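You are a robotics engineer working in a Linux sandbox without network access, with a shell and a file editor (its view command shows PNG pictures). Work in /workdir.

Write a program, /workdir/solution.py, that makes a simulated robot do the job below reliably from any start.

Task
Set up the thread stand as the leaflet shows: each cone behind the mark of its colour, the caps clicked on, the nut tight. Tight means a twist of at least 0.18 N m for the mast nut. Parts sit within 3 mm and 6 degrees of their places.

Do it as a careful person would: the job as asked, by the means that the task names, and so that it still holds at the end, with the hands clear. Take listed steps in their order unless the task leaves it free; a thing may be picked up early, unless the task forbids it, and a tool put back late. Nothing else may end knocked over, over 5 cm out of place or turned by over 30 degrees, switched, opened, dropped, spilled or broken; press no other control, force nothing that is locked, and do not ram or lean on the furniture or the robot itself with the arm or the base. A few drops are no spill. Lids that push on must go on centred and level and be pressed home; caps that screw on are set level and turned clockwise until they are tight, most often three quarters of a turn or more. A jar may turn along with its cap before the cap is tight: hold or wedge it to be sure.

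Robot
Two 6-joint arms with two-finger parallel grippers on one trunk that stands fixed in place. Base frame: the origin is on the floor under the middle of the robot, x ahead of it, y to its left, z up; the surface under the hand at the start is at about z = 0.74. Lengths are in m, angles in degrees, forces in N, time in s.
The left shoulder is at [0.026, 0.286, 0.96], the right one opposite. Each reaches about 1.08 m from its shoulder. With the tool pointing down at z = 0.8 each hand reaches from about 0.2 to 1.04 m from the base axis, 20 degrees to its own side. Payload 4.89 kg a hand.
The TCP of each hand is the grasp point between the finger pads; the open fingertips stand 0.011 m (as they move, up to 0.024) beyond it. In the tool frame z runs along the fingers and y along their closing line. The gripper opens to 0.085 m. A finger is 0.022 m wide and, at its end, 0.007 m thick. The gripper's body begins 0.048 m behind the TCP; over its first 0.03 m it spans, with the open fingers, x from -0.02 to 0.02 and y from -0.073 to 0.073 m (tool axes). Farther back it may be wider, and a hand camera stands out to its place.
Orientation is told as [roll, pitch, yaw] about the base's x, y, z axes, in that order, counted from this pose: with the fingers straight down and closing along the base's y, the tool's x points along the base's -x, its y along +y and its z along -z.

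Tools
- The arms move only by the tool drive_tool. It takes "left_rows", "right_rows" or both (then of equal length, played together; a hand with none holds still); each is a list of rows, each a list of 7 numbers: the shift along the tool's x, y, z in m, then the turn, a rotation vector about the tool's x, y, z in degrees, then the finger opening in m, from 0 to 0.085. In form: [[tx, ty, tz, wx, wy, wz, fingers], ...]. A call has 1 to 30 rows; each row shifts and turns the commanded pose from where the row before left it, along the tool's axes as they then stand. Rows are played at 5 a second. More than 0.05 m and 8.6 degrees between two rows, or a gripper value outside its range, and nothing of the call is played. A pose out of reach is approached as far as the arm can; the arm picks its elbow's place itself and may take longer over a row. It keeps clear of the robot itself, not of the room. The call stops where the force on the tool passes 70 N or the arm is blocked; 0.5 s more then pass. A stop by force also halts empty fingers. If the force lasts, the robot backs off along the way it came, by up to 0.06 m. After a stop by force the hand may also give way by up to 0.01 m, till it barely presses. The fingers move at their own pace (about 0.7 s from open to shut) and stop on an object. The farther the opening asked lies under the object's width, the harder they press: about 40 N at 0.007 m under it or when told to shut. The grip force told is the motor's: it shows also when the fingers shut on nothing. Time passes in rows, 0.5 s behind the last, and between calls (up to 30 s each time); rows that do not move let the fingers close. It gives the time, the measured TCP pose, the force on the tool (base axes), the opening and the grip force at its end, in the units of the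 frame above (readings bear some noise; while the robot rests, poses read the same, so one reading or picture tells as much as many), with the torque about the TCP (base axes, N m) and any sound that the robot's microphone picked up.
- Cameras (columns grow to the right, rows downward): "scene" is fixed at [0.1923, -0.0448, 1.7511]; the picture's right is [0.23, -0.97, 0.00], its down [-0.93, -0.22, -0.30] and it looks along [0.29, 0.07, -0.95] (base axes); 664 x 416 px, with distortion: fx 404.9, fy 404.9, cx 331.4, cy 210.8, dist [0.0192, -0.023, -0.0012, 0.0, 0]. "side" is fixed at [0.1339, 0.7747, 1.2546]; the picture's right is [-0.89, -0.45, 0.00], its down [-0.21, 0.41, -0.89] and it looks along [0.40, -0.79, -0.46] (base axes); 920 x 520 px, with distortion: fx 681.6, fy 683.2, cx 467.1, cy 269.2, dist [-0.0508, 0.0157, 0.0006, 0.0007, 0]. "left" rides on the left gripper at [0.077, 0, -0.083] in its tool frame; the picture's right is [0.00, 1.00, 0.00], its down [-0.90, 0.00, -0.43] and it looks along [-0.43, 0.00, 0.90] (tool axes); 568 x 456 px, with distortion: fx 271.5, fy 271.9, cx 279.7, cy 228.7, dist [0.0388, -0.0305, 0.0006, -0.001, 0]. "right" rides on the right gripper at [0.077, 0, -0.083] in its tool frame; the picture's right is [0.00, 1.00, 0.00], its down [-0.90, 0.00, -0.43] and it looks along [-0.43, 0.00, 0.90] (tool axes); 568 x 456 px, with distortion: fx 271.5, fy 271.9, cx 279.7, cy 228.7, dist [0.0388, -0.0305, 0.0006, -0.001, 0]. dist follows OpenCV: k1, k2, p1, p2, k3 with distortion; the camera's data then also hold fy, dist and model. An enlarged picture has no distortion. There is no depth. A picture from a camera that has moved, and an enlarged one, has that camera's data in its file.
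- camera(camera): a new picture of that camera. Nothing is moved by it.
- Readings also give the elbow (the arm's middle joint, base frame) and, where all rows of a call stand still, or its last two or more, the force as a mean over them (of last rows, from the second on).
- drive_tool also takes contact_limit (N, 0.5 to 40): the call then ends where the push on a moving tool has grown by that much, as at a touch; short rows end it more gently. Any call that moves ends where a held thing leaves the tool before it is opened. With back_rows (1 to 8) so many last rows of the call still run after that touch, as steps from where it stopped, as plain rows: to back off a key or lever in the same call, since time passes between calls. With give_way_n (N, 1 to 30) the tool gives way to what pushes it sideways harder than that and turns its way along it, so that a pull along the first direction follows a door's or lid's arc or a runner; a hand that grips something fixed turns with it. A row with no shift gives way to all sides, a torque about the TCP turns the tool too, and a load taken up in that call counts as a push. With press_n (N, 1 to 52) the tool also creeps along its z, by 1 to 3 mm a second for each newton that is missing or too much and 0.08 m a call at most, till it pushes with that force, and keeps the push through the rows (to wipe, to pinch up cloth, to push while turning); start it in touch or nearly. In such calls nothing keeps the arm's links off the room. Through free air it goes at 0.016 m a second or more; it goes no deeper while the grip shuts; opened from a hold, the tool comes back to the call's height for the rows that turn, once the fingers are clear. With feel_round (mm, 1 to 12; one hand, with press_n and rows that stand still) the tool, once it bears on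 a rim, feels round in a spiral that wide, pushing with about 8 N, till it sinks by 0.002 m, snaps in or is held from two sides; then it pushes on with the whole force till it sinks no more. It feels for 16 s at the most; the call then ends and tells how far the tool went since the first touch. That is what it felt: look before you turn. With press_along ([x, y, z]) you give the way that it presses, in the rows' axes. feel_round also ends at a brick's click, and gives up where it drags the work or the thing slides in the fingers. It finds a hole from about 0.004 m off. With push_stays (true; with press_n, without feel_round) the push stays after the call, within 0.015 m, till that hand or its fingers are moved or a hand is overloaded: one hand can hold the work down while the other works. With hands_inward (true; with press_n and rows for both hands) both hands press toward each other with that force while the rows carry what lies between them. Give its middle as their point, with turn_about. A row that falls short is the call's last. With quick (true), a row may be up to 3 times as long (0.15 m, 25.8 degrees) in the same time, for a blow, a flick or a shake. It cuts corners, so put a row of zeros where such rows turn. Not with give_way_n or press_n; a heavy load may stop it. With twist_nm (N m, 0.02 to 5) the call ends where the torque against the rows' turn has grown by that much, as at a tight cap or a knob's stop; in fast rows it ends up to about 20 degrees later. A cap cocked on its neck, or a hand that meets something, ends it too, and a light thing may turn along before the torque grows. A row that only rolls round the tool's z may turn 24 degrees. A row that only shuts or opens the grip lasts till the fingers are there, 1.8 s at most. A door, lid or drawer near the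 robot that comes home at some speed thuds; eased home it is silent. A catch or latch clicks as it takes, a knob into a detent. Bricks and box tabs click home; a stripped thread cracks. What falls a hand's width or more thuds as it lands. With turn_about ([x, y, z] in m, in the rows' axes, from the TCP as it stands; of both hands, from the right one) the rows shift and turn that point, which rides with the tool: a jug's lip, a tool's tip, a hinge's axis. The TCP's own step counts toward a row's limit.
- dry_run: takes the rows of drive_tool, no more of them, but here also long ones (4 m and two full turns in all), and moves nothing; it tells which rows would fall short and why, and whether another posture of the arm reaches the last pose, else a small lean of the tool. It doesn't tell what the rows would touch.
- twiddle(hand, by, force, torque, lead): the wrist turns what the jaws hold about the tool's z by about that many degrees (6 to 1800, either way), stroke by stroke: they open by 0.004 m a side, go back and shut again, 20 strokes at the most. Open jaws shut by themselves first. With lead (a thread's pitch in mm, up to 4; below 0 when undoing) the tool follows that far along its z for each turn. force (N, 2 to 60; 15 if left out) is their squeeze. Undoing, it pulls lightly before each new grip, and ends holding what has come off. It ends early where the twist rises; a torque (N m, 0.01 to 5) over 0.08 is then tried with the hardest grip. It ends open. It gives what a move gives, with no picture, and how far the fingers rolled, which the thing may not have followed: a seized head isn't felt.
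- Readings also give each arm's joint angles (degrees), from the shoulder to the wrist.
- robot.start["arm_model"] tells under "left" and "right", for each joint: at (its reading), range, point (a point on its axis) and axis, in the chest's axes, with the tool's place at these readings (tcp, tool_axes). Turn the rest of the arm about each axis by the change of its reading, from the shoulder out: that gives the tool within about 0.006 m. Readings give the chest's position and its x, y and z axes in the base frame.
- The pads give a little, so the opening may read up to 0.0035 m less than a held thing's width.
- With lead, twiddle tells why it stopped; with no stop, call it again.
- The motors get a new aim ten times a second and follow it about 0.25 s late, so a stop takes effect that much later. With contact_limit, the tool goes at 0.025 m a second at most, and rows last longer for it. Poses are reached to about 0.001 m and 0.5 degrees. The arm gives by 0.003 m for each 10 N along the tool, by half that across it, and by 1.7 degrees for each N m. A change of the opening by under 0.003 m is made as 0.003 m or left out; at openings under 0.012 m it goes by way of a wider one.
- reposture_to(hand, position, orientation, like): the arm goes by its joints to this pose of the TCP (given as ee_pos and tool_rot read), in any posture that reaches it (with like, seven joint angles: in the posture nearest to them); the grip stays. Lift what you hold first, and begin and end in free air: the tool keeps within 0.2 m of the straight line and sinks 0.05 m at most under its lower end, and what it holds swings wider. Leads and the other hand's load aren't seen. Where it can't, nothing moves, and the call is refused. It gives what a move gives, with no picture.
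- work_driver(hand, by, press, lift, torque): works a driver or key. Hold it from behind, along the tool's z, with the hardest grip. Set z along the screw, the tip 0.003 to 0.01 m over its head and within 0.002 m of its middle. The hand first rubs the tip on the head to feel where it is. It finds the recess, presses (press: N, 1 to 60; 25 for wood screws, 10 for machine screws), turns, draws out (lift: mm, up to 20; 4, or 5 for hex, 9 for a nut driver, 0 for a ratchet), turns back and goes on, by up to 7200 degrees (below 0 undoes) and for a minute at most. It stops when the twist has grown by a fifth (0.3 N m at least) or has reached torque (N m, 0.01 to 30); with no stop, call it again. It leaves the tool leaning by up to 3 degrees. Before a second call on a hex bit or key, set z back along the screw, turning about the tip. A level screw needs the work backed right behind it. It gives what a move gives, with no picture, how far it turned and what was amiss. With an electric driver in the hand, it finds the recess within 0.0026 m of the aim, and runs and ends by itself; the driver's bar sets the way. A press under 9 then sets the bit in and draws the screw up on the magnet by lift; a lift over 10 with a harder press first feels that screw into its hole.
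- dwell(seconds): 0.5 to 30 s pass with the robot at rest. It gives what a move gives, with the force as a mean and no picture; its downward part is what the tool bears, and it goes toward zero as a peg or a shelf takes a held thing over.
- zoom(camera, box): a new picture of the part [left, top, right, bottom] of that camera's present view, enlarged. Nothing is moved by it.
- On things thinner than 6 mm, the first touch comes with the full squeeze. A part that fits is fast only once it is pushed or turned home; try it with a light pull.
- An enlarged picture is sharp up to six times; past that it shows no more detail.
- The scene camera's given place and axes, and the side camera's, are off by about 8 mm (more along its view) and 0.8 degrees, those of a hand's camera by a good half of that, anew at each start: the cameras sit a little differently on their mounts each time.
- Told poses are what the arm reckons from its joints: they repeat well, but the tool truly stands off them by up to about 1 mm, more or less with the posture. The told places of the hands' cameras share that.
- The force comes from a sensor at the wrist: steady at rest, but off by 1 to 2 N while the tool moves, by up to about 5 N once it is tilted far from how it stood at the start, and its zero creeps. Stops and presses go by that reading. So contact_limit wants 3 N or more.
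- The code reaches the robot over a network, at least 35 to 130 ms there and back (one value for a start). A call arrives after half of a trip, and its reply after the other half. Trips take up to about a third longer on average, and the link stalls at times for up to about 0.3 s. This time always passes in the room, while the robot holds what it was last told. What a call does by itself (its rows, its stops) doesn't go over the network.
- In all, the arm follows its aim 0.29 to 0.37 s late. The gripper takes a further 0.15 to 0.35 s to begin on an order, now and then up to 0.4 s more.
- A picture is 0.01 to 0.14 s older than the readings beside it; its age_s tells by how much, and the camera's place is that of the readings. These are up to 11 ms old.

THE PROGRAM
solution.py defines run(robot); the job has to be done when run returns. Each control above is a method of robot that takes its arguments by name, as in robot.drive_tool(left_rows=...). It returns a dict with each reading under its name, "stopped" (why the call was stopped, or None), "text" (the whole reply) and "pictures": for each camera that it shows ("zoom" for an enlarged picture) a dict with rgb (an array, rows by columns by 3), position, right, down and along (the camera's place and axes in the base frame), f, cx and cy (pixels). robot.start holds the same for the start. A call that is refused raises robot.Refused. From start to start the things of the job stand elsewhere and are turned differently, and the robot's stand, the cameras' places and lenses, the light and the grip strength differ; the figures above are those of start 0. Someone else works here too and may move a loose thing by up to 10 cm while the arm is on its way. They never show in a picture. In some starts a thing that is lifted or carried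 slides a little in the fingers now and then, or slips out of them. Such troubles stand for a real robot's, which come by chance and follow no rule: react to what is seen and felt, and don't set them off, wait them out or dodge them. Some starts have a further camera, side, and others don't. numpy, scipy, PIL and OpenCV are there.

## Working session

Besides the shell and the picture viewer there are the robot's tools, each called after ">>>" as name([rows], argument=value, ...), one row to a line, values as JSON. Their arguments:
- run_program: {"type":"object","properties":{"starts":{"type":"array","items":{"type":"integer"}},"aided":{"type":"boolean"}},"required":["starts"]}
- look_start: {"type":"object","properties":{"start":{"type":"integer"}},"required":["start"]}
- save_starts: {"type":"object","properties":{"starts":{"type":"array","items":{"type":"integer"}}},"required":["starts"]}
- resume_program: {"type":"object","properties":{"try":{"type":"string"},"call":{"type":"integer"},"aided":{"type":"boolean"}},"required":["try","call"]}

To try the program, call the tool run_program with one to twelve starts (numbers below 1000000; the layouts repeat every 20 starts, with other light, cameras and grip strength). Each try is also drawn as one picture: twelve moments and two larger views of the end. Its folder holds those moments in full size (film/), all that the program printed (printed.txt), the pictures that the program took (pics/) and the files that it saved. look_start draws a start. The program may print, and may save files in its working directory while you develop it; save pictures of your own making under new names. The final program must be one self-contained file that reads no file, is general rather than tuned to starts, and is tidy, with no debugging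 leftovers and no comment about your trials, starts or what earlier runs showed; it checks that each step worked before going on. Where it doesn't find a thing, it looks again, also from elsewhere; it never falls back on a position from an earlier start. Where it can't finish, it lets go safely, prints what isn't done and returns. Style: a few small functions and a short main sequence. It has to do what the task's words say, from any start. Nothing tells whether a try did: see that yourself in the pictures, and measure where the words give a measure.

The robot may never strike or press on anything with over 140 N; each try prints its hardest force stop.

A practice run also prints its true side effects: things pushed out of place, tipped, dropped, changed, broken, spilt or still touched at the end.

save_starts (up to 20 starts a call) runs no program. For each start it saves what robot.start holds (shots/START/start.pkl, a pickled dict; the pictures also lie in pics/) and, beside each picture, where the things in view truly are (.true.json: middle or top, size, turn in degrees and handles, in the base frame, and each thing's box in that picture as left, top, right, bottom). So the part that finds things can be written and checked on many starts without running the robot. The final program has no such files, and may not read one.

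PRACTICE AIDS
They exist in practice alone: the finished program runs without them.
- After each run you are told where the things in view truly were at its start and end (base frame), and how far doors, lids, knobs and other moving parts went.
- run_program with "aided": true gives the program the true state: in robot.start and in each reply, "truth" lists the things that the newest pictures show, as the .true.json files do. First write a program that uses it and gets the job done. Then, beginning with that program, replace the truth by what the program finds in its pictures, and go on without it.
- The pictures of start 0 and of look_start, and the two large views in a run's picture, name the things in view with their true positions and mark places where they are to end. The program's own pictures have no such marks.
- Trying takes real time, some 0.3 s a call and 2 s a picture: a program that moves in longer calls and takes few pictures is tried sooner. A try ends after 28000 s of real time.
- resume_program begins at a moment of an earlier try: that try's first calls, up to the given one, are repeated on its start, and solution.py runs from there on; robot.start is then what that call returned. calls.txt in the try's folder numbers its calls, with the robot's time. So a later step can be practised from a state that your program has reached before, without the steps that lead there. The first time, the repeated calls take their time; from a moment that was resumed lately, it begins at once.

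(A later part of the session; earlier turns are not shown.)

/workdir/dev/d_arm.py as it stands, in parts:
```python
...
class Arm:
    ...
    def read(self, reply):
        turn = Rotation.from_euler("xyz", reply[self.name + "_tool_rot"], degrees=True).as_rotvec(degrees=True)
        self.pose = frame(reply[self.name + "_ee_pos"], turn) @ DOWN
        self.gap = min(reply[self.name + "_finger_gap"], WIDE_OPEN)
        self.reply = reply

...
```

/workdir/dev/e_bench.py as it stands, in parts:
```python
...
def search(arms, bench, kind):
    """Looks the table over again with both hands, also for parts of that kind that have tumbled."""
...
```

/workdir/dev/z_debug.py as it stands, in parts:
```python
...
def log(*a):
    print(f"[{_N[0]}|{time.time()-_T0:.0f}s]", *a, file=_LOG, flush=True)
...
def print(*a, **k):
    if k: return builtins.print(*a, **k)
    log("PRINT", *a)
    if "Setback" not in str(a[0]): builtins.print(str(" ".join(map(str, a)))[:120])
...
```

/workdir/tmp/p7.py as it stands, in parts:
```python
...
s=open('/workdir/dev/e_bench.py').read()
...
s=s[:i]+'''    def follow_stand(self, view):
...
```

```bash
cd /workdir; cat dev/f_job.py | sed -n 330,600p
```

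```text
def fitting_yaw(arm, bench, step):
    """The hand's yaw with the most room on the stand, with the camera outward if it may be."""
    end = raised(bench.stand @ step.seat, step.entry - free_way(arm, step))
    inward = wrap(heading(bench.stand) + (180 if step.seat[0, 3] > 0 else 0))
    yaws = np.array(grip_yaws(arm.kind, end, inward))
    hand = gripper_skin(arm.kind.width * MM + 2 * MARGIN)
    costs = bench.crowding([carry(tool_for(arm, end, yaw), hand[np.hypot(*hand[:, :2].T) > 0.014]) for yaw in yaws])
    return yaws[np.argmin(costs + 0.1 * np.abs(yaws - inward))]


def look_beside(arm, bench, step, yaw):
    """Brings the held part beside its mate, clear of the camera's sight, and gives a wide picture from there."""
    seat = bench.stand @ step.seat
    beside = raised(tool_for(arm, seat, yaw), bench.top() + 0.015 - seat[2, 3]) @ frame([-0.035, 0, 0])
    travel(arm, bench, shifted(beside, -0.075 * bench.stand[:3, 1] * (arm.kind is BAR)))
    return arm.look()


def sight_mate(arm, bench, step, yaw):
    """Measures the stand, the held part and its mate's top."""
    view = look_beside(arm, bench, step, yaw)
    if stand_gone(view, bench.stand) or not bench.sight_stand(view, bench.stand, 0.6):
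        find_stand(arm, bench)
        bench.sight_stand(look_beside(arm, bench, step, yaw), bench.stand, 0.6)
    sight_held(arm)
    if awkward(arm.kind, arm.held):
        raise Setback(f"the {arm.kind.name} has turned in the fingers")
    top = raised(bench.stand @ step.seat, step.entry)
    view = arm.zoom(carry(top, corners([Box(30, 30, -25, 15)])))
    fixed = step.mate in (PIN_END, SOCKET)
    spread = (0.7, 0.7, 0.4, 0.05, 0.05, 0.05) if fixed else (1.5, 1.5, 0.7, 0.7, 0.7, 2)
    measured, share = fit(view, step.mate, top, spread, (bench.on_stand() if fixed else []) + arm.load())
    return measured if share > 0.5 else top


def sink(arm, over, way, touch):
    """Feels down to `way` below the pose `over`, and gives how far below it the tool got."""
    arm.lower(arm.pose[2, 3] - over[2, 3] + way, touch)
    return over[2, 3] - arm.pose[2, 3]


def enter(arm, bench, step):
    """Leads the held part onto its mate, and gives the tool's height at which it is home."""
    yaw = fitting_yaw(arm, bench, step)
    top = sight_mate(arm, bench, step, yaw)
    over, way = tool_for(arm, top, yaw), free_way(arm, step)
    arm.move(raised(over, arm.pose[2, 3] - over[2, 3]), raised(over, 0.016))
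    arm.move(shifted(arm.pose, top[:3, 3] + UP * 0.004 - carry(arm.pose, arm.held[:3, 3])))
    touch, least = (4, 0.0025) if arm.kind is NUT else (12, min(0.4 * step.entry, 0.01))
    bench.fitter = arm
    depth = sink(arm, over, way, touch)
    if depth < least and bench.misses:
        arm.press(9, feel_round=4)
        depth = sink(arm, over, way, touch)
    if depth < least:
        bench.misses += 1
        raise Setback(f"the {arm.kind.name} missed the {step.mate.name}")
    if arm.kind is NUT and depth > way - MM:
        arm.held = hub(NUT, arm.held) @ frame(turn=(0, 180, 0)) @ frame(-middle(NUT))
        raise Setback("the nut meets no thread, so it must be upside down")
    return over[2, 3] - step.entry


def click_on(arm):
    """Presses the cap until it is heard to snap on, and tells whether it did."""
    for rows in (6, 15, 30):
        if not arm.clicked:
            arm.press(52, rows)
    return arm.clicked


def push_home(arm, home):
    for force in (15, 30, 50):
        arm.press(force)
        if arm.pose[2, 3] < home + 0.001:
            return
    raise Setback(f"the {arm.kind.name} does not go home")


def steady_bar(helper, bar):
    """Straddles one end of the guide bar, leaning outward, so that it stays parallel to the base."""
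    yaw = min(grip_yaws(BAR, bar), key=lambda yaw: helper.side * yaw)
    fork = tool_pose(carry(bar, [0, 0, 0.005]), yaw) @ frame([0.12, 0, 0], (0, -50, 0)) @ frame([0, 0, -0.01])
    helper.opening = 0.06
    helper.move(raised(fork @ frame([0, 0, -0.06]), 0.06), fork @ frame([0, 0, -0.04]), fork)
    helper.fingers(BAR.width * MM + 0.002)


def tighten(arm, slack):
    """Turns the gripped nut in small steps and tells whether the twist rose for good over the idle reading `slack`."""
    twists = []
    for _ in range(26):
        arm.roll(8)
        twists.append(arm.twist() - slack)
        if twists[-1] > 1.5 * NUT_TWIST or min(twists[-2:]) > NUT_TWIST and len(twists) > 1:
            return True
    return np.median(twists[-6:]) > 0.85 * NUT_TWIST


def run_down(arm, bench, grip):
    """Turns the nut stroke by stroke until it is snug, then tight, and tells whether it got so."""
    snug = False
    for _ in range(24):
        arm.fingers(NUT.width * MM + 1.5 * MARGIN)
        arm.roll(yaw_of(arm.pose) - STROKE_YAW)
        arm.move(tool_pose(grip, STROKE_YAW))
        slack = arm.twist()
        arm.fingers(0)
        if arm.gap < NUT.width * MM - 0.003:
            bench.fitter = None
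            raise Setback("the nut is not on the stud")
        if snug and tighten(arm, slack):
            return True
        snug = arm.roll(yaw_of(arm.pose) + STROKE_YAW, NUT_LEAD, twist_nm=0.1)
    return False


def screw_down(arm, helper, bench, step):
    """Screws the nut on while the other hand steadies the bar."""
    grip = carry(bench.stand @ step.seat, UP * hang(NUT))
    arm.move(tool_pose(grip + UP * 0.04, yaw_of(arm.pose)))
    try:
        steady_bar(helper, turned(bench.stand @ bench.fitted[step.number - 1][1], UP * MAST_PLAY / 4))
        if not run_down(arm, bench, grip):
            bench.doubtful.append("the nut did not get tight")
    finally:
        arm.fingers(NUT.width * MM + 2 * MARGIN)
        helper.fingers(0.06)
        helper.move(helper.pose @ frame([0, 0, -0.05]))
        park(helper)
        arm.rise(grip[2] + 0.05)


def seated(arm, bench, step):
    """Whether the part is seen in its place, from the hand's side or else from another."""
    seat, spread = bench.stand @ step.seat, (1.5, 1.5, 2, 1, 1, 1.5 if step.kind.period else 0.01)
    for swing in (0, 40, -80):
        if swing:
            arm.move(tool_pose(arm.pose[:3, 3], yaw_of(arm.pose) - swing * np.sign(yaw_of(arm.pose))))
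        view = arm.zoom(carry(seat, corners(step.kind.solids)))
        pose, share = fit(view, step.kind, seat, spread, bench.on_stand())
        if share > 0.5 and np.linalg.norm(pose[:3, 3] - seat[:3, 3]) < 0.0035 and angle_between(seat, pose) < 6:
            return True
    return False


# ---------------------------------------------------------------- the job

def partner(arms, arm):
    return arms[arm is arms[0]]


def over_seat(bench, step):
    return tool_pose(carry(bench.stand @ step.seat, UP * (step.entry + hang(step.kind) + 0.01)))


def take(arms, bench, step):
    """The arm best placed for it takes up the likeliest part, tumbled ones first, or else what stands in its way."""
    def effort(part, arm):
        to_part = arm.overreach(tool_pose(centre(part)[:3, 3] + UP * 0.1))[0]
        to_seat = arm.overreach(over_seat(bench, step))[0]
        tries = sum(other is arm and apart(place, centre(part)) < 0.03 for other, place in bench.visits)
        way = 0.02 * (apart(part.pose, bench.stand @ step.seat) - arm.side * part.pose[1, 3])
        return (30 * max(to_part, 0) + 0.5 * (to_seat > 0) + max(to_part, to_seat, -0.1) + way
                + 0.3 * (tries + (part.kind is RACK)) + 0.2 * upright(part.pose) - part.score)

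    if not candidates(bench, step.kind):
        raise Setback(f"no {step.kind.name} was found")
    part, arm = min(itertools.product(candidates(bench, step.kind), arms), key=lambda pair: effort(*pair))
    bench.visits.append((arm, centre(part)))
    park(partner(arms, arm))
    try:
        pick(arm, bench, part, step.kind)
    except Hemmed as hemmed:
        pick(arm, bench, hemmed.neighbour, hemmed.neighbour.kind)
    return arm


def fetch(arms, bench, step):
    """The arm that holds the step's part ready; by way of the table it is stood up, or passed to the other hand."""
    for _ in range(6):
        arm = next((arm for arm in arms if arm.kind), None) or take(arms, bench, step)
        mine, other = (hand.overreach(over_seat(bench, step))[0] for hand in (arm, partner(arms, arm)))
        if arm.kind is not step.kind or mine > max(other, 0):
            put_down(arm, bench, arms)
        elif awkward(arm.kind, arm.held) or bench.misses > 2:
            put_down(arm, bench, [arm])
        else:
            return arm
    raise Setback(f"no good grip on the {step.kind.name} was had")


def install(arm, bench, step):
    """Puts the held part on its mate, presses it home where it is a push fit, and lets go."""
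    arm.clicked = False
    home = enter(arm, bench, step)
    if step.kind is CAP and not click_on(arm):
        bench.doubtful.append("a cap was not heard to click")
    if step.kind in (FOOT, ROD, BAR):
        push_home(arm, home)
    let_go(arm, bench)


def confirm(arms, bench, step):
    """Counts the step as done, unless its part is not in its place but lies about."""
    in_place = seated(bench.fitter, bench, step)
    bench.fitted[step.number:] = [(step.kind, step.seat)]
    if not in_place:
        search(arms, bench, step.kind)
        needed = sum(later.kind is step.kind for later in steps(bench.colours)[step.number + 1:])
        if sum(part.kind is step.kind and part.score > 0.65 for part in bench.loose) > needed:
            bench.fitted, bench.fitter = bench.fitted[:-1], None
            raise Setback(f"the {step.kind.name} is not in its place")
        bench.doubtful.append(f"a {step.kind.name} was not seen to sit right")


def assemble(arms, bench, step, attempt):
    """One step of the leaflet, or what is left of it after a setback."""
    holding = any(arm.kind for arm in arms)
    if attempt == 0:
        bench.begin_step()
    elif not holding and not bench.fitter:
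        search(arms, bench, step.kind)
    if holding or not bench.fitter:
        install(fetch(arms, bench, step), bench, step)
    if step.kind is NUT:
        screw_down(bench.fitter, partner(arms, bench.fitter), bench, step)
    confirm(arms, bench, step)


def persist(arms, bench, action, *arguments):
    """Repeats the action after setbacks, with the hands drawn up first."""
    for attempt in range(14):
        try:
            for arm in arms if attempt else []:
                arm.rise(bench.top() + 0.025 + arm.hang(arm.pose))
                if attempt % 3 == 0:
                    park(arm)
            return action(arms, bench, *arguments, attempt)
        except (Setback, arms[0].robot.Refused, ValueError, cv2.error) as setback:
            print("Setback:", setback)
    raise Setback("too many setbacks")


def withdraw(arms, bench, attempt):
    for arm in arms:
        if arm.kind:
            put_down(arm, bench, [arm])
        park(arm)


def run(robot):
    arms, bench = [Arm(robot, "left", 1), Arm(robot, "right", -1)], Bench()
    with contextlib.suppress(Setback):
        persist(arms, bench, get_bearings)
        for step in steps(bench.colours):
            persist(arms, bench, assemble, step)
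    with contextlib.suppress(Setback):
        persist(arms, bench, withdraw)
    undone = [f"{step.kind.name} not fitted" for step in steps(bench.colours or THREAD_COLOURS)[len(bench.fitted):]]
    print("; ".join(undone + bench.doubtful) or "The thread stand is set up.")
```

```bash
cd /workdir; python3 -c "
from PIL import Image
ims=[Image.open(f'runs/040_start139/{n}.jpg').convert('RGB') for n in 'f469rod f472rod f504rod f516cap f908rod f911rod'.split()]
W=500
sheet=Image.new('RGB',(W*3,W*2))
for i,im in enumerate(ims):
    im.thumbnail((W,W)); sheet.paste(im,((i%3)*W,(i//3)*W))
sheet.save('tmp/s.png')
"; grep -E "STEP 1[5-9]|SETBACK|> pick|fit mast" runs/040_start139/log.txt | sed -n '/STEP 17/,$p' | tail -50 | cut -c1-160
```

```text
[546|986s] SETBACK the mast rod has been moved
[550|991s] ==== STEP 17 mast rod try 3 loose: cap51,2L cap52,9L mas44,-7L rac50,-31 mas25,-19 nut60,-23 gui27,-9
[574|1026s] > pick left  mast rod mast rod
[577|1035s] fit mast rod share 0.63 (438.0,-67.4,744.1|[-61.9  66.4  66.6]) d (-2.3,0.1,-0.7|[ 0.4  1.9 -1.5])
[577|1035s] fit mast rod share 0.7 (438.8,-67.5,744.5|[-62.4  66.4  66.9]) d (-0.4,-0.7,0.0|[-0.5  0.2 -0. ])
[587|1037s] SETBACK a cap is in the way
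[587|1037s] > pick left  cap cap
[590|1043s] SETBACK no cap where it seemed to be
[592|1045s] ==== STEP 17 mast rod try 4 loose: cap52,9L mas25,-19 gui27,-9 mas25,14 rac50,-31 nut60,-23 mas44,-7L
[618|1096s] > pick right  mast rod mast rod
[621|1102s] SETBACK the mast rod has been moved
[623|1104s] ==== STEP 17 mast rod try 5 loose: cap52,9L mas25,-19 gui27,-9 rac50,-31 mas43,-9L nut60,-23
[649|1149s] > pick right  mast rod mast rod
[651|1154s] SETBACK the mast rod has been moved
[655|1159s] ==== STEP 17 mast rod try 6 loose: cap52,9L gui27,-9 mas43,-9L mas24,19 rac50,-31 nut60,-23 mas55,-30 mas24,-17L
[680|1193s] > pick right  mast rod mast rod
[682|1196s] SETBACK the mast rod has been moved
[684|1198s] ==== STEP 17 mast rod try 7 loose: cap52,9L gui27,-9 mas43,-9L mas24,19 mas25,17 rac50,-31 nut60,-23
[711|1245s] > pick left  mast rod mast rod
[714|1254s] fit mast rod share 0.56 (434.7,-106.5,743.4|[-60.9  67.6  69.5]) d (3.7,-4.5,2.6|[-0.8 -3.6  1.4])
[714|1254s] fit mast rod share 0.57 (434.7,-106.5,743.4|[-60.9  67.6  69.6]) d (0.0,0.0,0.0|[ 0. -0. -0.])
[723|1256s] SETBACK the left hand can't get at the mast rod
[725|1258s] ==== STEP 17 mast rod try 8 loose: cap52,9L mas24,19 gui27,-9 mas21,38L rac50,-31 mas30,-44L nut60,-23 mas71,31L mas43,-11L
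[752|1302s] > pick left  mast rod mast rod
[754|1306s] SETBACK the mast rod has been moved
[758|1310s] ==== STEP 17 mast rod try 9 loose: cap52,9L mas43,-11L rac50,-31 mas25,-19 nut60,-23 gui27,-9
[784|1346s] > pick right  mast rod mast rod
[786|1351s] SETBACK the mast rod has been moved
[788|1353s] ==== STEP 17 mast rod try 10 loose: cap52,9L mas43,-11L gui27,-9 mas25,17 cap22,-12 rac50,-31 nut60,-23
[814|1401s] > pick right  mast rod mast rod
[816|1405s] SETBACK the mast rod has been moved
[818|1406s] ==== STEP 17 mast rod try 11 loose: cap52,9L mas43,-11L cap22,-12 gui27,-9 rac50,-31 nut60,-23
[844|1451s] > pick left  mast rod mast rod
[846|1455s] SETBACK the mast rod has been moved
[850|1459s] ==== STEP 17 mast rod try 12 loose: cap52,9L mas43,-11L cap22,-12 rac50,-31 gui27,-9 nut60,-23
[874|1494s] > pick right  mast rod mast rod
[876|1499s] SETBACK the mast rod has been moved
[878|1501s] ==== STEP 17 mast rod try 13 loose: cap52,9L mas43,-11L gui27,-9 nut60,-23 rac50,-31
[904|1553s] > pick left  rack mast rod
[908|1559s] fit mast rod share 0.96 (503.2,-338.8,744.0|[ 0.  -0.  98.4]) d (-0.9,-0.5,0.0|[ 0.  -0.   2.8])
[908|1559s] fit mast rod share 0.56 (491.0,-259.6,743.6|[-0.1  0.2 99.1]) d (19.1,3.9,-0.3|[0.1 0.2 3.5])
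[911|1562s] fit mast rod share 0.94 (503.1,-338.8,744.1|[ 0.1 -0.  98.8]) d (-0.0,0.0,0.1|[ 0.  -0.1  0.3])
[917|1570s] fit mast rod share 0.83 (479.8,-74.4,882.5|[ -1.    1.1 -95.4]) d (-0.0,-1.4,0.4|[-1.  -0.  -0.1])
[917|1570s] fit mast rod share 0.82 (479.8,-74.1,883.1|[ -1.1   1.  -95.3]) d (-0.3,-1.5,1.0|[-1.  -0.2 -0. ])
[917|1570s] fit mast rod share 0.84 (479.8,-74.1,883.1|[ -1.1   1.  -95.4]) d (-0.3,-1.5,1.0|[-1.1 -0.2 -0.1])
[926|1598s] fit mast rod share 0.97 (483.4,-39.4,835.2|[ -0.    0.  -94.7]) d (-0.2,0.1,1.3|[-0.1 -0.   0.3])
[926|1598s] ==== STEP 18 guide bar try 0 loose: cap52,9L gui27,-9 rac50,-31 mas43,-10L nut60,-23
[929|1602s] > pick right  guide bar guide bar
[950|1648s] ==== STEP 19 nut try 0 loose: cap52,9L rac50,-31 mas43,-10L nut60,-23
[950|1648s] > pick right  nut nut
```

View /workdir/tmp/s.png

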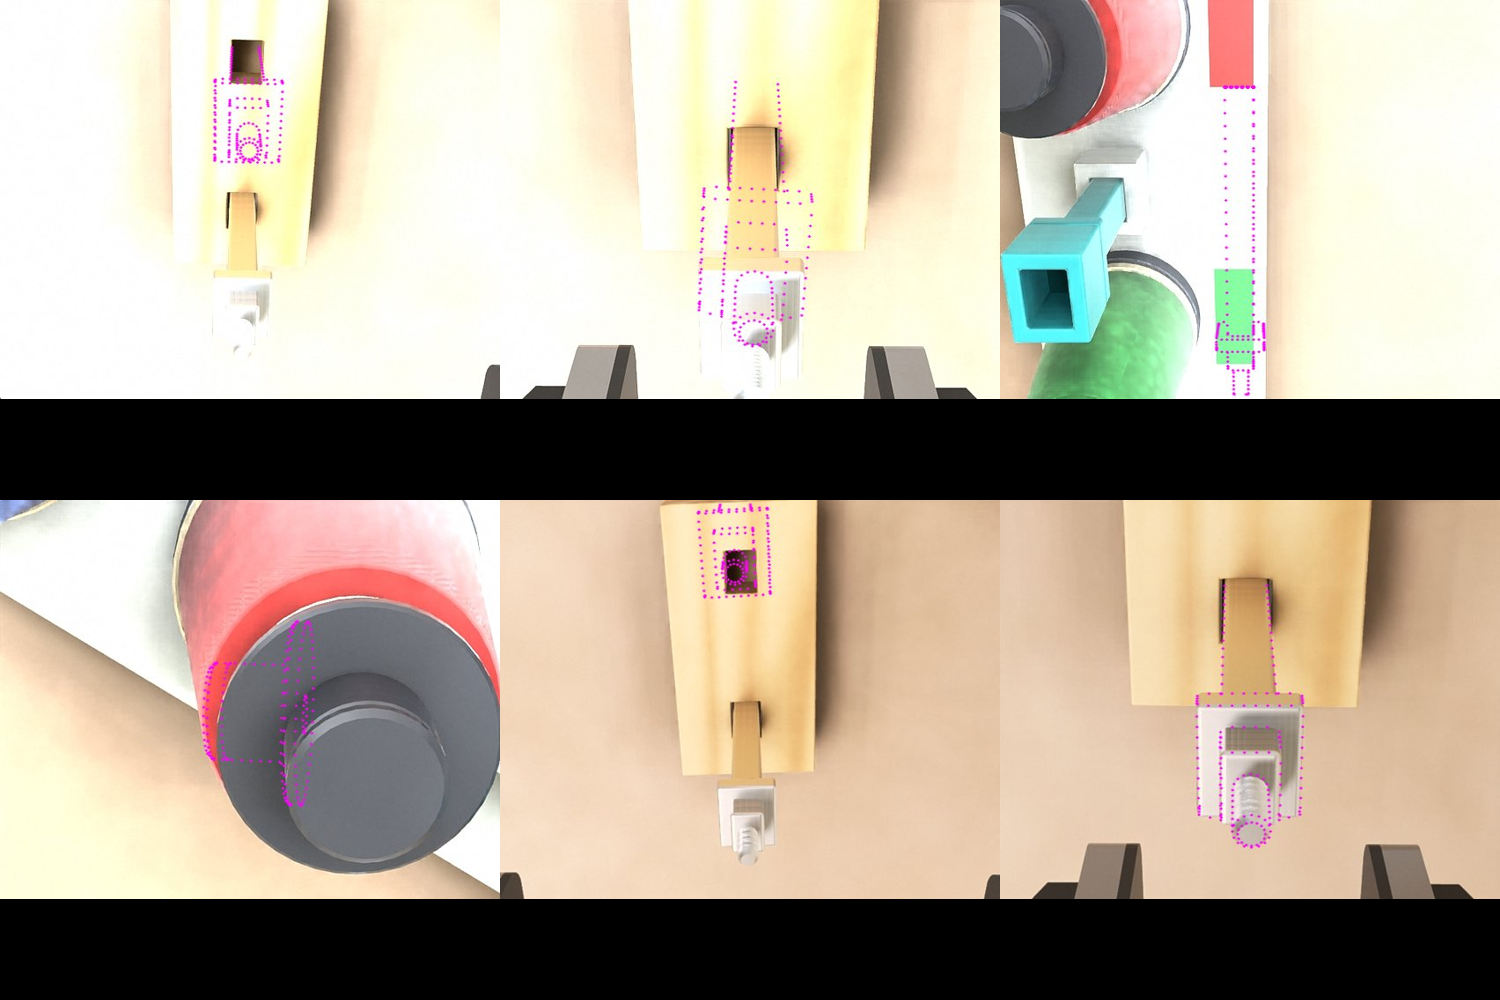

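```bash
cd /workdir; cat dev/b_parts.py; sed -n 1,260p dev/c_vision.py
```

```text
# ---------------------------------------------------------------- the parts, the stand and the gripper

class Kind(NamedTuple):
    name: str
    colour: str
    solids: list  # the body, standing on the origin
    lines: list  # holes and prints that show as edges
    period: float = 0  # the turn that maps it onto itself; 0 if it is round
    width: float = 0  # across the grip
    tips: float = 0  # height of the fingertips on it
    squeeze: float = 0  # how far the opening lies under the width
    lying: float = 0  # its tilt when it lies on its side; 0 if it is flat and both its faces are alike
    waist: float = 0  # height of the grip on it when it has tumbled
    blank: list = ()  # those of its solids that lack its colour


TABLE_GUESS = 0.74
SLAB_TOP, SOCKET_TOP, PIN_TOP = 14, 35, 122
PIN_X, PIN_Y, MARK_Y = (-122, -52, 52, 122), 8, -32
THREAD_COLOURS = ("yellow", "green", "red", "blue")

SLAB = Box(320, 88, 0, SLAB_TOP)
PINS = [Round(3, 3, SLAB_TOP, PIN_TOP - 0.9, x, PIN_Y) for x in PIN_X]
PIN_TOPS = [ring(2.1, PIN_TOP, x, PIN_Y) for x in PIN_X]
MARKS = [Box(39.4, 14.5, SLAB_TOP, SLAB_TOP, x, MARK_Y) for x in PIN_X]
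TUBE_ENDS = [Round(26.5, 26.5, 0, 5), Round(15.1, 15.1, 78.5, 85)]
ROD_SHANK, SHANK_END = [Box(13.8, 9.8, 0, 89)], [Box(13.6, 9.6, 0, 0)] * 4

STAND = Kind("stand", "white", PINS + [Box(23.8, 19.9, SLAB_TOP, SOCKET_TOP, 0, PIN_Y)],
             MARKS + PIN_TOPS + [Box(14.7, 10.7, SOCKET_TOP, SOCKET_TOP, 0, PIN_Y)], period=360)
CUSHION = Kind("cushion", "dark", [Round(27, 27, 0, 8.4), Round(27, 26.4, 8.4, 9)], [ring(4.6, 9), ring(3.5, 7.9)],
               width=54, tips=2, squeeze=10, waist=6)
HOLDER = Kind("holder", "white", [Round(17.4, 15.2, 0, 22.5), Round(13, 13, 22.5, 35.2), Round(13, 12.3, 35.2, 36)],
              [ring(4.3, 36), ring(3.3, 35), ring(4.3, 0)], width=26, tips=24, squeeze=9, lying=95.6, waist=15)
CONES = {colour: Kind(colour + " cone", colour, TUBE_ENDS + [Round(26.4, 18.5, 5, 78.5)], [ring(10.5, 85)],
                      width=42.5, tips=53, squeeze=7.5, lying=96.2, waist=48, blank=TUBE_ENDS)
         for colour in THREAD_COLOURS}
CAP = Kind("cap", "dark",
           [Round(17, 17, 0, 2), Round(17, 16.4, 2, 2.6), Round(9, 9, 2.6, 17.1), Round(9, 8.2, 17.1, 17.9)],
           [ring(9, 14.4), ring(3.5, 0)], width=18, tips=4.5, squeeze=18, lying=118, waist=1.3)
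FOOT = Kind("mast foot", "teal", [Box(13.8, 9.8, 0, 75), Box(21.8, 17.8, 75, 101.8)],
            SHANK_END + [Box(14.8, 10.8, 101.5, 101.5)], period=180, width=18, tips=82, squeeze=18, lying=87, waist=48)
ROD = Kind("mast rod", "grey",
           ROD_SHANK + [Box(21.8, 17.8, 89, 93.8), Box(13.8, 9.8, 93.8, 102.8), Round(2.9, 2.9, 102.8, 115.2)],
           SHANK_END + [ring(2.1, 116)],
           period=180, width=18, tips=80, squeeze=18, lying=87.5, waist=48, blank=ROD_SHANK)
BAR = Kind("guide bar", "orange", [Box(267.6, 19.8, 0, 10)],
           [Box(14.9, 10.9, 10, 10)] + [Box(8.1, 8.1, 10, 10, x) for x in PIN_X],
           period=180, width=20, tips=1.5, squeeze=20, waist=6)
NUT = Kind("nut", "red",
           [Round(8.4, 9, 0, 0.6), Round(9, 9, 0.6, 4), Round(12.5, 13.1, 4, 4.6), Round(13.1, 13.1, 4.6, 14.5)],
           [ring(12.6, 15), ring(4.2, 15), ring(3.3, 14.1), ring(4.1, 0), ring(3.2, 0.9)],
           width=26, tips=4.5, squeeze=7, lying=90, waist=9)

# What the parts go onto or into, each with its top at the origin.
PIN_END = Kind("pin", "", [Round(3, 3, SLAB_TOP - PIN_TOP, -0.9)], [ring(2.1, 0)])
SOCKET = Kind("socket", "", [Box(23.8, 19.9, -21, 0)], [Box(14.7, 10.7, 0, 0)], period=180)
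FOOT_HEAD = Kind("foot's head", "", [Box(21.8, 17.8, -27, -0.2)], [Box(14.8, 10.8, -0.5, -0.5)], period=180)
SPIGOT = Kind("spigot", "", [Box(21.8, 17.8, -14, -9.2), Box(13.8, 9.8, -9.2, -0.2), Round(2.9, 2.9, -0.2, 12.2)],
              [ring(2.1, 13)], period=180)
STUD = Kind("stud", "", [Round(2.9, 2.9, -13, -0.8), Box(267.6, 19.8, -22, -12)],
            [ring(2.1, 0), Box(14.9, 10.9, -12, -12)], period=180)

RACK = Kind("rack", "wood", [Box(110, 56, 0, 24)], [], period=180)
RACK_FLOOR, RACK_HOLE = 4, 30
LEAFLET = [Box(60, 420, 0, 297, 30), Box(60, 420, 30, 230, 90), Box(55, 420, 60, 160, 147)]
LEAFLET_LEAN, LEAFLET_FRINGE = frame(turn=(0, 30, 0)), [Box(24, 460, -5, 315)]

PAD_EDGES = np.array([((-11, 42.7, -22), (-11, 42.7, 4)), ((-8, 43.15, 11), (8, 43.15, 11)),
                      ((11, 44, 6.8), (11, 48.5, 6.8)), ((11, 44.5, -27.1), (11, 49, -27.1)),
                      ((11, 44.05, -23), (11, 44.05, 5)), ((11, 50.3, -23), (11, 50.3, 3))])
OPEN_PADS = Kind("pads", "dark", [], [Stroke(*edge * (1, side, 1)) for side in (-1, 1) for edge in PAD_EDGES])
FINGER_LINKS = (22, 7, 38, 0, 3.5), (22, 7, 45, 6, 10), (28, 32, 60, 42, 16)
HAND_BODY = [Round(40, 40, -200, -95), Round(62, 62, -320, -190), Box(70, 30, -130, -86, 65),
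             Box(24, 36, -125, -79, -46)]
PALM, WRIST = 47 * MM, 242 * MM
WRIST_JOINT = skin([Round(60, 60, -60, 60)])


def fingertip(opening):
    """How far the fingertips stand beyond the TCP: they swing on a 57 mm link."""
    return np.sqrt(0.05715 ** 2 - (opening / 2 - 0.0051) ** 2) - 0.0322


def gripper(opening):
    """The gripper's solids in the tool frame."""
    tip, half = fingertip(opening) / MM, opening / 2 / MM
    fingers = [Box(length, width, tip - back, tip - front, 0, side * (half + offset)) for side in (-1, 1)
               for length, width, back, front, offset in FINGER_LINKS]
    return fingers + [Box(39, 2 * max(half + 32, 67), -100, tip - 58)] + HAND_BODY


@lru_cache
def gripper_skin(opening):
    return skin(gripper(opening))


def middle(kind):
    return (corners(kind.solids).min(0) + corners(kind.solids).max(0)) / 2


def hub(kind, pose):
    """The pose moved to the part's middle."""
    return pose @ frame(middle(kind))


def lowest(kind, pose):
    return carry(pose, corners(kind.solids))[:, 2].min()


def stood(kind, pose, floor):
    """The pose at the height where the part touches the level `floor`."""
    return raised(pose, floor - lowest(kind, pose))


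# ---------------------------------------------------------------- pictures

class View:
    """A picture of the camera that sits at `mount` on the tool; `blockers` are (solids, pose) pairs in its way."""

    def __init__(self, picture, tool, mount, mount_error=np.eye(4), blockers=()):
        self.rgb = picture["rgb"]
        self.size = np.array(self.rgb.shape[1::-1])
        self.focal = np.array([picture["f"], picture.get("fy", picture["f"])])
        self.centre = np.array([picture["cx"], picture["cy"]]) - 0.5
        self.dist = np.array(picture.get("dist", np.zeros(5)), float)
        self.told = frame(carry(tool, mount))
        axes = np.array([picture["right"], picture["down"], picture["along"]]).T
        self.told[:3, :3] = Rotation.from_matrix(axes).as_matrix()
        self.pose = self.told @ mount_error
        self.tool, self.blockers = tool, list(blockers)

    @property
    def eye(self):
        return self.pose[:3, 3]

    def pixels(self, in_camera):
        depth = np.maximum(in_camera[..., 2], 0.005)
        x, y = in_camera[..., 0] / depth, in_camera[..., 1] / depth
        r = np.minimum(x * x + y * y, 2.2)
        k1, k2, p1, p2, _ = self.dist
        scale = 1 + k1 * r + k2 * r * r + 2 * p1 * y + 2 * p2 * x
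        return np.stack([x * scale + p2 * r, y * scale + p1 * r], -1) * self.focal + self.centre

    def project(self, points):
        return self.pixels(carry(inv(self.pose), points))

    def hit(self, pixels, z):
        """Where the pixels' rays meet the level plane at z."""
        flat = (np.reshape(pixels, (-1, 1, 2)) - self.centre) / self.focal
        flat = cv2.undistortPoints(flat, np.eye(3), self.dist)[:, 0]
        rays = np.c_[flat, np.ones(len(flat))] @ self.pose[:3, :3].T
        return self.eye + rays * (z - self.eye[2]) / np.minimum(rays[:, 2:], -1e-3)

    def inside(self, pixels, margin=0):
        return ((pixels >= margin) & (pixels <= self.size - 1 - margin)).all(-1)

    def silhouette(self, solids, pose, blank=()):
        mask = np.zeros(self.rgb.shape[:2], np.uint8)
        shapes = [(carry(inv(self.pose) @ pose, solid.corners()), solid not in blank) for solid in solids]
        for points, filled in sorted(shapes, key=lambda shape: -np.linalg.norm(shape[0].mean(0))):
            if points[:, 2].min() > 0.02:
                cv2.fillConvexPoly(mask, cv2.convexHull(np.int32(self.pixels(points) * 8)), int(filled), shift=3)
        return mask

    def patch(self, kind, pose):
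        """Where the part would show its colour; the rod's bright shank mirrors the table only while it stands."""
        return self.silhouette(kind.solids, pose, () if kind is ROD and tilt(pose) > 30 else kind.blank)

    @cached_property
    def clear(self):
        """The pixels that no blocker covers."""
        covered = sum(self.silhouette(*blocker) for blocker in self.blockers)
        return cv2.dilate(covered, np.ones((9, 9), np.uint8)) == 0

    @cached_property
    def glare(self):
        return cv2.GaussianBlur(self.rgb, (0, 0), 0.8).min(2) > 247

    @cached_property
    def tones(self):
        """Log brightness, red over green and green over blue, each against the bare table near by."""
        log = np.log(cv2.GaussianBlur(np.float32(self.rgb), (0, 0), 0.8) + 8)
        tones = np.dstack([log.mean(2), log[..., 0] - log[..., 1], log[..., 1] - log[..., 2]])
        small = tones[::4, ::4]
        pixels = np.stack(np.mgrid[:self.size[1]:4, :self.size[0]:4][::-1], -1)
        spots = self.hit(pixels, TABLE_GUESS).reshape(small.shape)
        brownish = (small[..., 1:].sum(2) > 0.08) & (small[..., 0] > 4.2)
        likely = brownish & (np.abs(spots[..., 0] - 0.58) < 0.26) & (np.abs(spots[..., 1]) < 0.6)
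        table = usual = np.median(small[likely] if likely.sum() > 200 else small.reshape(-1, 3), axis=0)
        for slack in (1.3, 1, 1):
            alike = (np.abs(small - table) < slack * np.array([0.22, 0.05, 0.05])).all(2)
            bare = np.float32(alike & ~self.glare[::4, ::4])[..., None]
            blurred = cv2.GaussianBlur(np.dstack([small * bare, bare]), (0, 0), 7)
            table = (blurred[..., :3] + 0.003 * usual) / (blurred[..., 3:] + 0.003)
        return tones - cv2.resize(table, tuple(map(int, self.size)))

    @cached_property
    def colours(self):
        light, red, yellow = np.moveaxis(self.tones, -1, 0)
        warm = red + yellow
        plain = (np.abs(red + 0.1) < 0.2) & (np.abs(yellow + 0.13) < 0.22)
        masks = dict(white=plain & (light > -0.06) & (warm - 0.25 * np.minimum(light, 0.3) < -0.14) | self.glare,
                     dark=plain & ((light < -0.05) & (warm < -0.15) | (light < -0.33) & (warm < -0.02)),
                     red=(red > 0.33) & (yellow < 0.15),
                     orange=(yellow > 0.13) & (red > -0.03) & (red < 0.5) & (warm > 0.22),
                     wood=(yellow > 0.06) & (np.abs(red) < 0.2),
                     table=(np.abs(light) < 0.25) & (np.abs(red) < 0.07) & (np.abs(yellow) < 0.06) & ~self.glare,
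                     yellow=(yellow > 0.25) & (red > -0.25) & (red < 0.1),
                     green=(red < -0.27) & (yellow > 0.03),
                     teal=(red < -0.35) & (yellow < 0.03) & (yellow > -0.32),
                     blue=(red < -0.25) & (yellow < -0.33))
        masks["grey"] = masks["white"] | masks["dark"]
        masks["mark"] = np.any([masks[colour] for colour in THREAD_COLOURS], axis=0)
        return {name: mask & self.clear for name, mask in masks.items()}

    def sample(self, mask, points):
        """The mask's value at the points, and whether they are in sight."""
        pixels = np.round(self.project(points)).astype(int)
        u, v = np.moveaxis(np.clip(pixels, 0, self.size - 1), -1, 0)
        seen = self.inside(pixels) & self.clear[v, u]
        return mask[v, u] & seen, seen

    def shows(self, kind, pose):
        return self.sample(self.clear, carry(pose, corners(kind.solids)))[1].mean() > 0.9

    def blobs(self, colour, least=8, within=True):
        """The pixels of each patch of that colour."""
        _, labels, stats, _ = cv2.connectedComponentsWithStats(np.uint8(self.colours[colour] & within))
        return [np.argwhere(labels[y:y + h, x:x + w] == i)[:, ::-1] + (x, y)
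                for i, (x, y, w, h, area) in enumerate(stats) if i and area >= least]


# ---------------------------------------------------------------- finding things by colour

def agreement(views, probes, poses):
    """For each pose, how well its probes (colour, points, weight) land on their colours."""
    score = 0
    for colour, points, weight in probes:
        spots = points @ poses[:, :3, :3].transpose(0, 2, 1) + poses[:, None, :3, 3]
        hits, seen = np.sum([view.sample(view.colours[colour], spots) for view in views], axis=(0, 3))
        score = score + weight * hits / np.maximum(seen, 0.8 * len(points))
    return score


def slide(views, probes, pose, span, swing=0):
    """(score, pose): the best pose within `span` and `swing` degrees of the given one, on its level."""
    for shrink in (1, 1 / 3, 1 / 9):
        steps = np.linspace(-1, 1, 7) * shrink
        spins = [turned(pose, UP * angle) for angle in (steps * swing if swing else [0])]
        poses = np.repeat(spins, 49, axis=0)
        offsets = np.tile(list(itertools.product(steps, steps)), (len(spins), 1))
        poses[:, :2, 3] += offsets * span
        scores = agreement(views, probes, poses)
        best = np.argmax(scores - 1e-3 * np.linalg.norm(offsets, axis=1))
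        pose = poses[best]
    return scores[best], pose


def best_of(views, probes, poses, span, swing):
    """(score, pose): the likeliest of the poses, refined."""
    seeds = np.argsort(-agreement(views, probes, np.array(poses)))[:4]
    return max((slide(views, probes, poses[i], span, swing) for i in seeds), key=lambda found: found[0])


def outline_probes(view, kind, pose, height):
    """Probes within and just round the outline that the part would show; None if it would be out of sight."""
    body = view.patch(kind, pose)
    thin, thick = (cv2.getStructuringElement(cv2.MORPH_ELLIPSE, (n, n)) for n in (3, 9))
    probes = []
    for mask, weight in ((cv2.erode(body, thin), 1), (cv2.dilate(body, thick) - cv2.dilate(body, thin), -1)):
        pixels = cv2.findNonZero(mask)
        if pixels is None:
            return None
        pixels = pixels[np.random.default_rng(0).integers(len(pixels), size=120)]
        probes.append((kind.colour, carry(inv(pose), view.hit(pixels, height)), weight))
    return probes


def long_axis(points):
    """Heading along which the points spread most."""
    along = np.linalg.eigh(np.cov(points[:, :2].T))[1][:, 1]
    return np.degrees(np.arctan2(along[1], along[0]))


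def size_ratio(view, kind, pose, blob):
    return len(blob) / max(view.silhouette(kind.solids, pose).sum(), 1)


def spot(view, kind, floor, least=0.76):
    """(score, pose) of each part of that kind that stands upright on the level `floor` in a wide picture."""
    found, height = [], floor + middle(kind)[2]
    for blob in view.blobs(kind.colour):
        spots = view.hit(blob, height)
        pose = frame([*spots.mean(0)[:2], floor], UP * (long_axis(spots) if kind.period else 0))
        if not in_work_area(pose) or not 0.35 < size_ratio(view, kind, pose, blob) < 2.2:
            continue
        for span in (0.02, 0.008, 0.003):
            probes = outline_probes(view, kind, pose, height)
            score, pose = slide([view], probes, pose, span, span * 400 if kind.period else 0) if probes else (0, pose)
        if score > least and view.shows(kind, pose):
            found.append((score, pose))
    return found


def attitudes(kind, along):
    """For each tilt at which a dropped part may rest, its turns about its middle; `along` is a likely heading."""
    for lean in (0, kind.lying - 20, kind.lying, kind.lying + 18, 180) if kind.lying else (0, 16, 90):
        swings = range(0, 360, 15 if kind.period or lean % 180 else 360)
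        yield [frame(turn=UP * (along + swing)) @ frame(turn=(0, lean, 0)) @ frame(-middle(kind), UP * spin)
               for swing in swings for spin in ((0, 90) if kind.period else (0,))]


def overlay(view, kind, pose, blob, within):
    """(overlap, pose): the pose moved on its level until the part's patch lies on the blob."""
    height = hub(kind, pose)[2, 3]
    spot, miss = view.hit(blob.mean(0), height)[0], hub(kind, pose)[:3, 3]
    for _ in range(3):
        pose = shifted(pose, spot - miss)
        patch = view.patch(kind, pose) & within
        area, *sums = map(cv2.moments(patch, True).get, ("m00", "m10", "m01"))
        miss = view.hit(np.array(sums) / area, height)[0] if area else spot
    common = patch[blob[:, 1], blob[:, 0]].sum()
    return common / (len(blob) + area - common), pose


def distinct(finds, count):
    """The best few (score, pose) pairs that are turned well apart."""
    kept = []
    for score, pose in sorted(finds, key=lambda found: -found[0]):
        if all(angle_between(pose, other) > 60 for _, other in kept):
            kept.append((score, pose))
    return kept[:count]


def spot_tumbled(view, kind, floor, known):
    """For each patch of the part's colour that the known things don't explain, the likeliest (overlap, pose) pairs."""
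    covered = sum(view.silhouette(*thing) for thing in known)
    within = view.clear & (cv2.dilate(covered, np.ones((3, 3), np.uint8)) == 0)
    for blob in view.blobs(kind.colour, 30, within):
        spots = view.hit(blob, floor + 0.01)
        place = frame([*spots.mean(0)[:2], floor])
        if in_work_area(place) and on_table(view, place) and 0.2 < size_ratio(view, kind, place, blob) < 6:
            groups = [[overlay(view, kind, stood(kind, pose, floor), blob, within) for pose in poses]
                      for poses in attitudes(kind, long_axis(spots))]
            likely = sorted((found for group in groups for found in distinct(group, 4)), key=lambda found: -found[0])
            if likely[0][0] > 0.45 and view.shows(kind, likely[0][1]):
                yield [found for found in likely if found[0] > 0.6 * likely[0][0]]


def on_table(view, pose):
    bare, seen = view.sample(view.colours["table"], carry(pose, circle(0, 0, 0.05, 0)[:, :3]))
    return bare.sum() > 0.3 * seen.sum()


def in_work_area(pose):
    return 0.2 < pose[0, 3] < 1.0 and abs(pose[1, 3]) < 0.68


def slab_points(xs, ys):
    return MM * np.array([(x, y, SLAB_TOP) for x in xs for y in ys])


SLAB_RIMS = ([slab_points([x], range(-32, 33, 8)) for x in (-152, 152)] +
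             [slab_points(range(-140, 141, 20), [y]) for y in (-36, 36)])


def stand_gone(view, stand):
    """Whether bare table shows where a rim of the slab should be."""
    samples = [view.sample(view.colours["table"], carry(stand, rim)) for rim in SLAB_RIMS]
    return any(bare.sum() > max(4, 0.6 * seen.sum()) for bare, seen in samples)
```

```bash
cd /workdir; python3 - <<'E'
import glob,re,numpy as np
out=[]
for f in sorted(glob.glob('runs/0[23][0-9]_*/log.txt')+glob.glob('runs/040_*/log.txt')):
    L=open(f).read().splitlines()
    for i,l in enumerate(L):
        if 'SETBACK' in l and 'left the fingers' in l:
            ds=[x for x in L[max(0,i-12):i] if ' drive ' in x]
            ps=[re.search(r'\[([-0-9.]+), *([-0-9.]+), *([-0-9.]+)\]',x.split(' t ')[1]) for x in ds[-2:]]
            if len(ps)==2 and all(ps):
                a,b=[np.array(p.groups(),float) for p in ps]
                out.append((f.split('/')[1],l.split('SETBACK')[1][5:-17],round(np.hypot(*(b-a)[:2])*1000),round(b[2]*1000)))
seen=set()
for o in out:
    if o[1:] not in seen: seen.add(o[1:]); print(o, end=' ')
print(len(out))
E
```

```text
('021_start44', 'holder', 82, 931) ('023_start47', 'green cone', 0, 958) ('023_start48', 'red cone', 50, 958) ('023_start49', 'blue cone', 157, 957) ('023_start51', 'holder', 53, 931) ('023_start52', 'yellow cone', 56, 958) ('023_start53', 'cushion', 2, 930) ('023_start53', 'holder', 30, 931) ('024_start26', 'holder', 13, 930) ('026_start53', 'holder', 0, 930) ('026_start53', 'yellow cone', 1, 955) ('026_start53', 'guide bar', 1, 904) ('027_start44', 'cushion', 62, 929) ('027_start44', 'holder', 140, 931) ('027_start47', 'guide bar', 0, 914) ('027_start48', 'yellow cone', 0, 957) ('027_start49', 'holder', 1, 813) ('027_start49', 'guide bar', 1, 914) ('027_start49',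 'guide bar', 197, 1000) ('027_start52', 'holder', 189, 932) ('027_start52', 'blue cone', 5, 958) ('031_start66', 'nut', 67, 1000) ('031_start69', 'holder', 1, 931) ('031_start69', 'red cone', 3, 957) ('032_start73', 'holder', 0, 923) ('032_start73', 'red cone', 141, 958) ('032_start73', 'cap', 108, 930) ('032_start75', 'blue cone', 8, 958) ('032_start75', 'nut', 62, 1000) ('032_start77', 'mast rod', 1, 991) ('032_start79', 'yellow cone', 1, 959) ('032_start86', 'cushion', 0, 871) ('032_start86', 'cushion', 54, 929) ('032_start89', 'holder', 1, 930) ('032_start89', 'holder', 54, 930) ('032_start89', 'holder', 0, 792) ('033_start75', 'nut', 1, 812) ('035_start95', 'nut', 132, 1000) ('035_start97', 'blue cone', 42, 958) ('040_start117', 'red cone', 0, 950) ('040_start139', 'cap', 191, 930) ('040_start149', 'guide bar', 218, 998) ('040_start170', 'cushion', 215, 928) ('040_start83', 'cushion', 104, 930) ('040_start83', 'holder', 96, 930) 47
```

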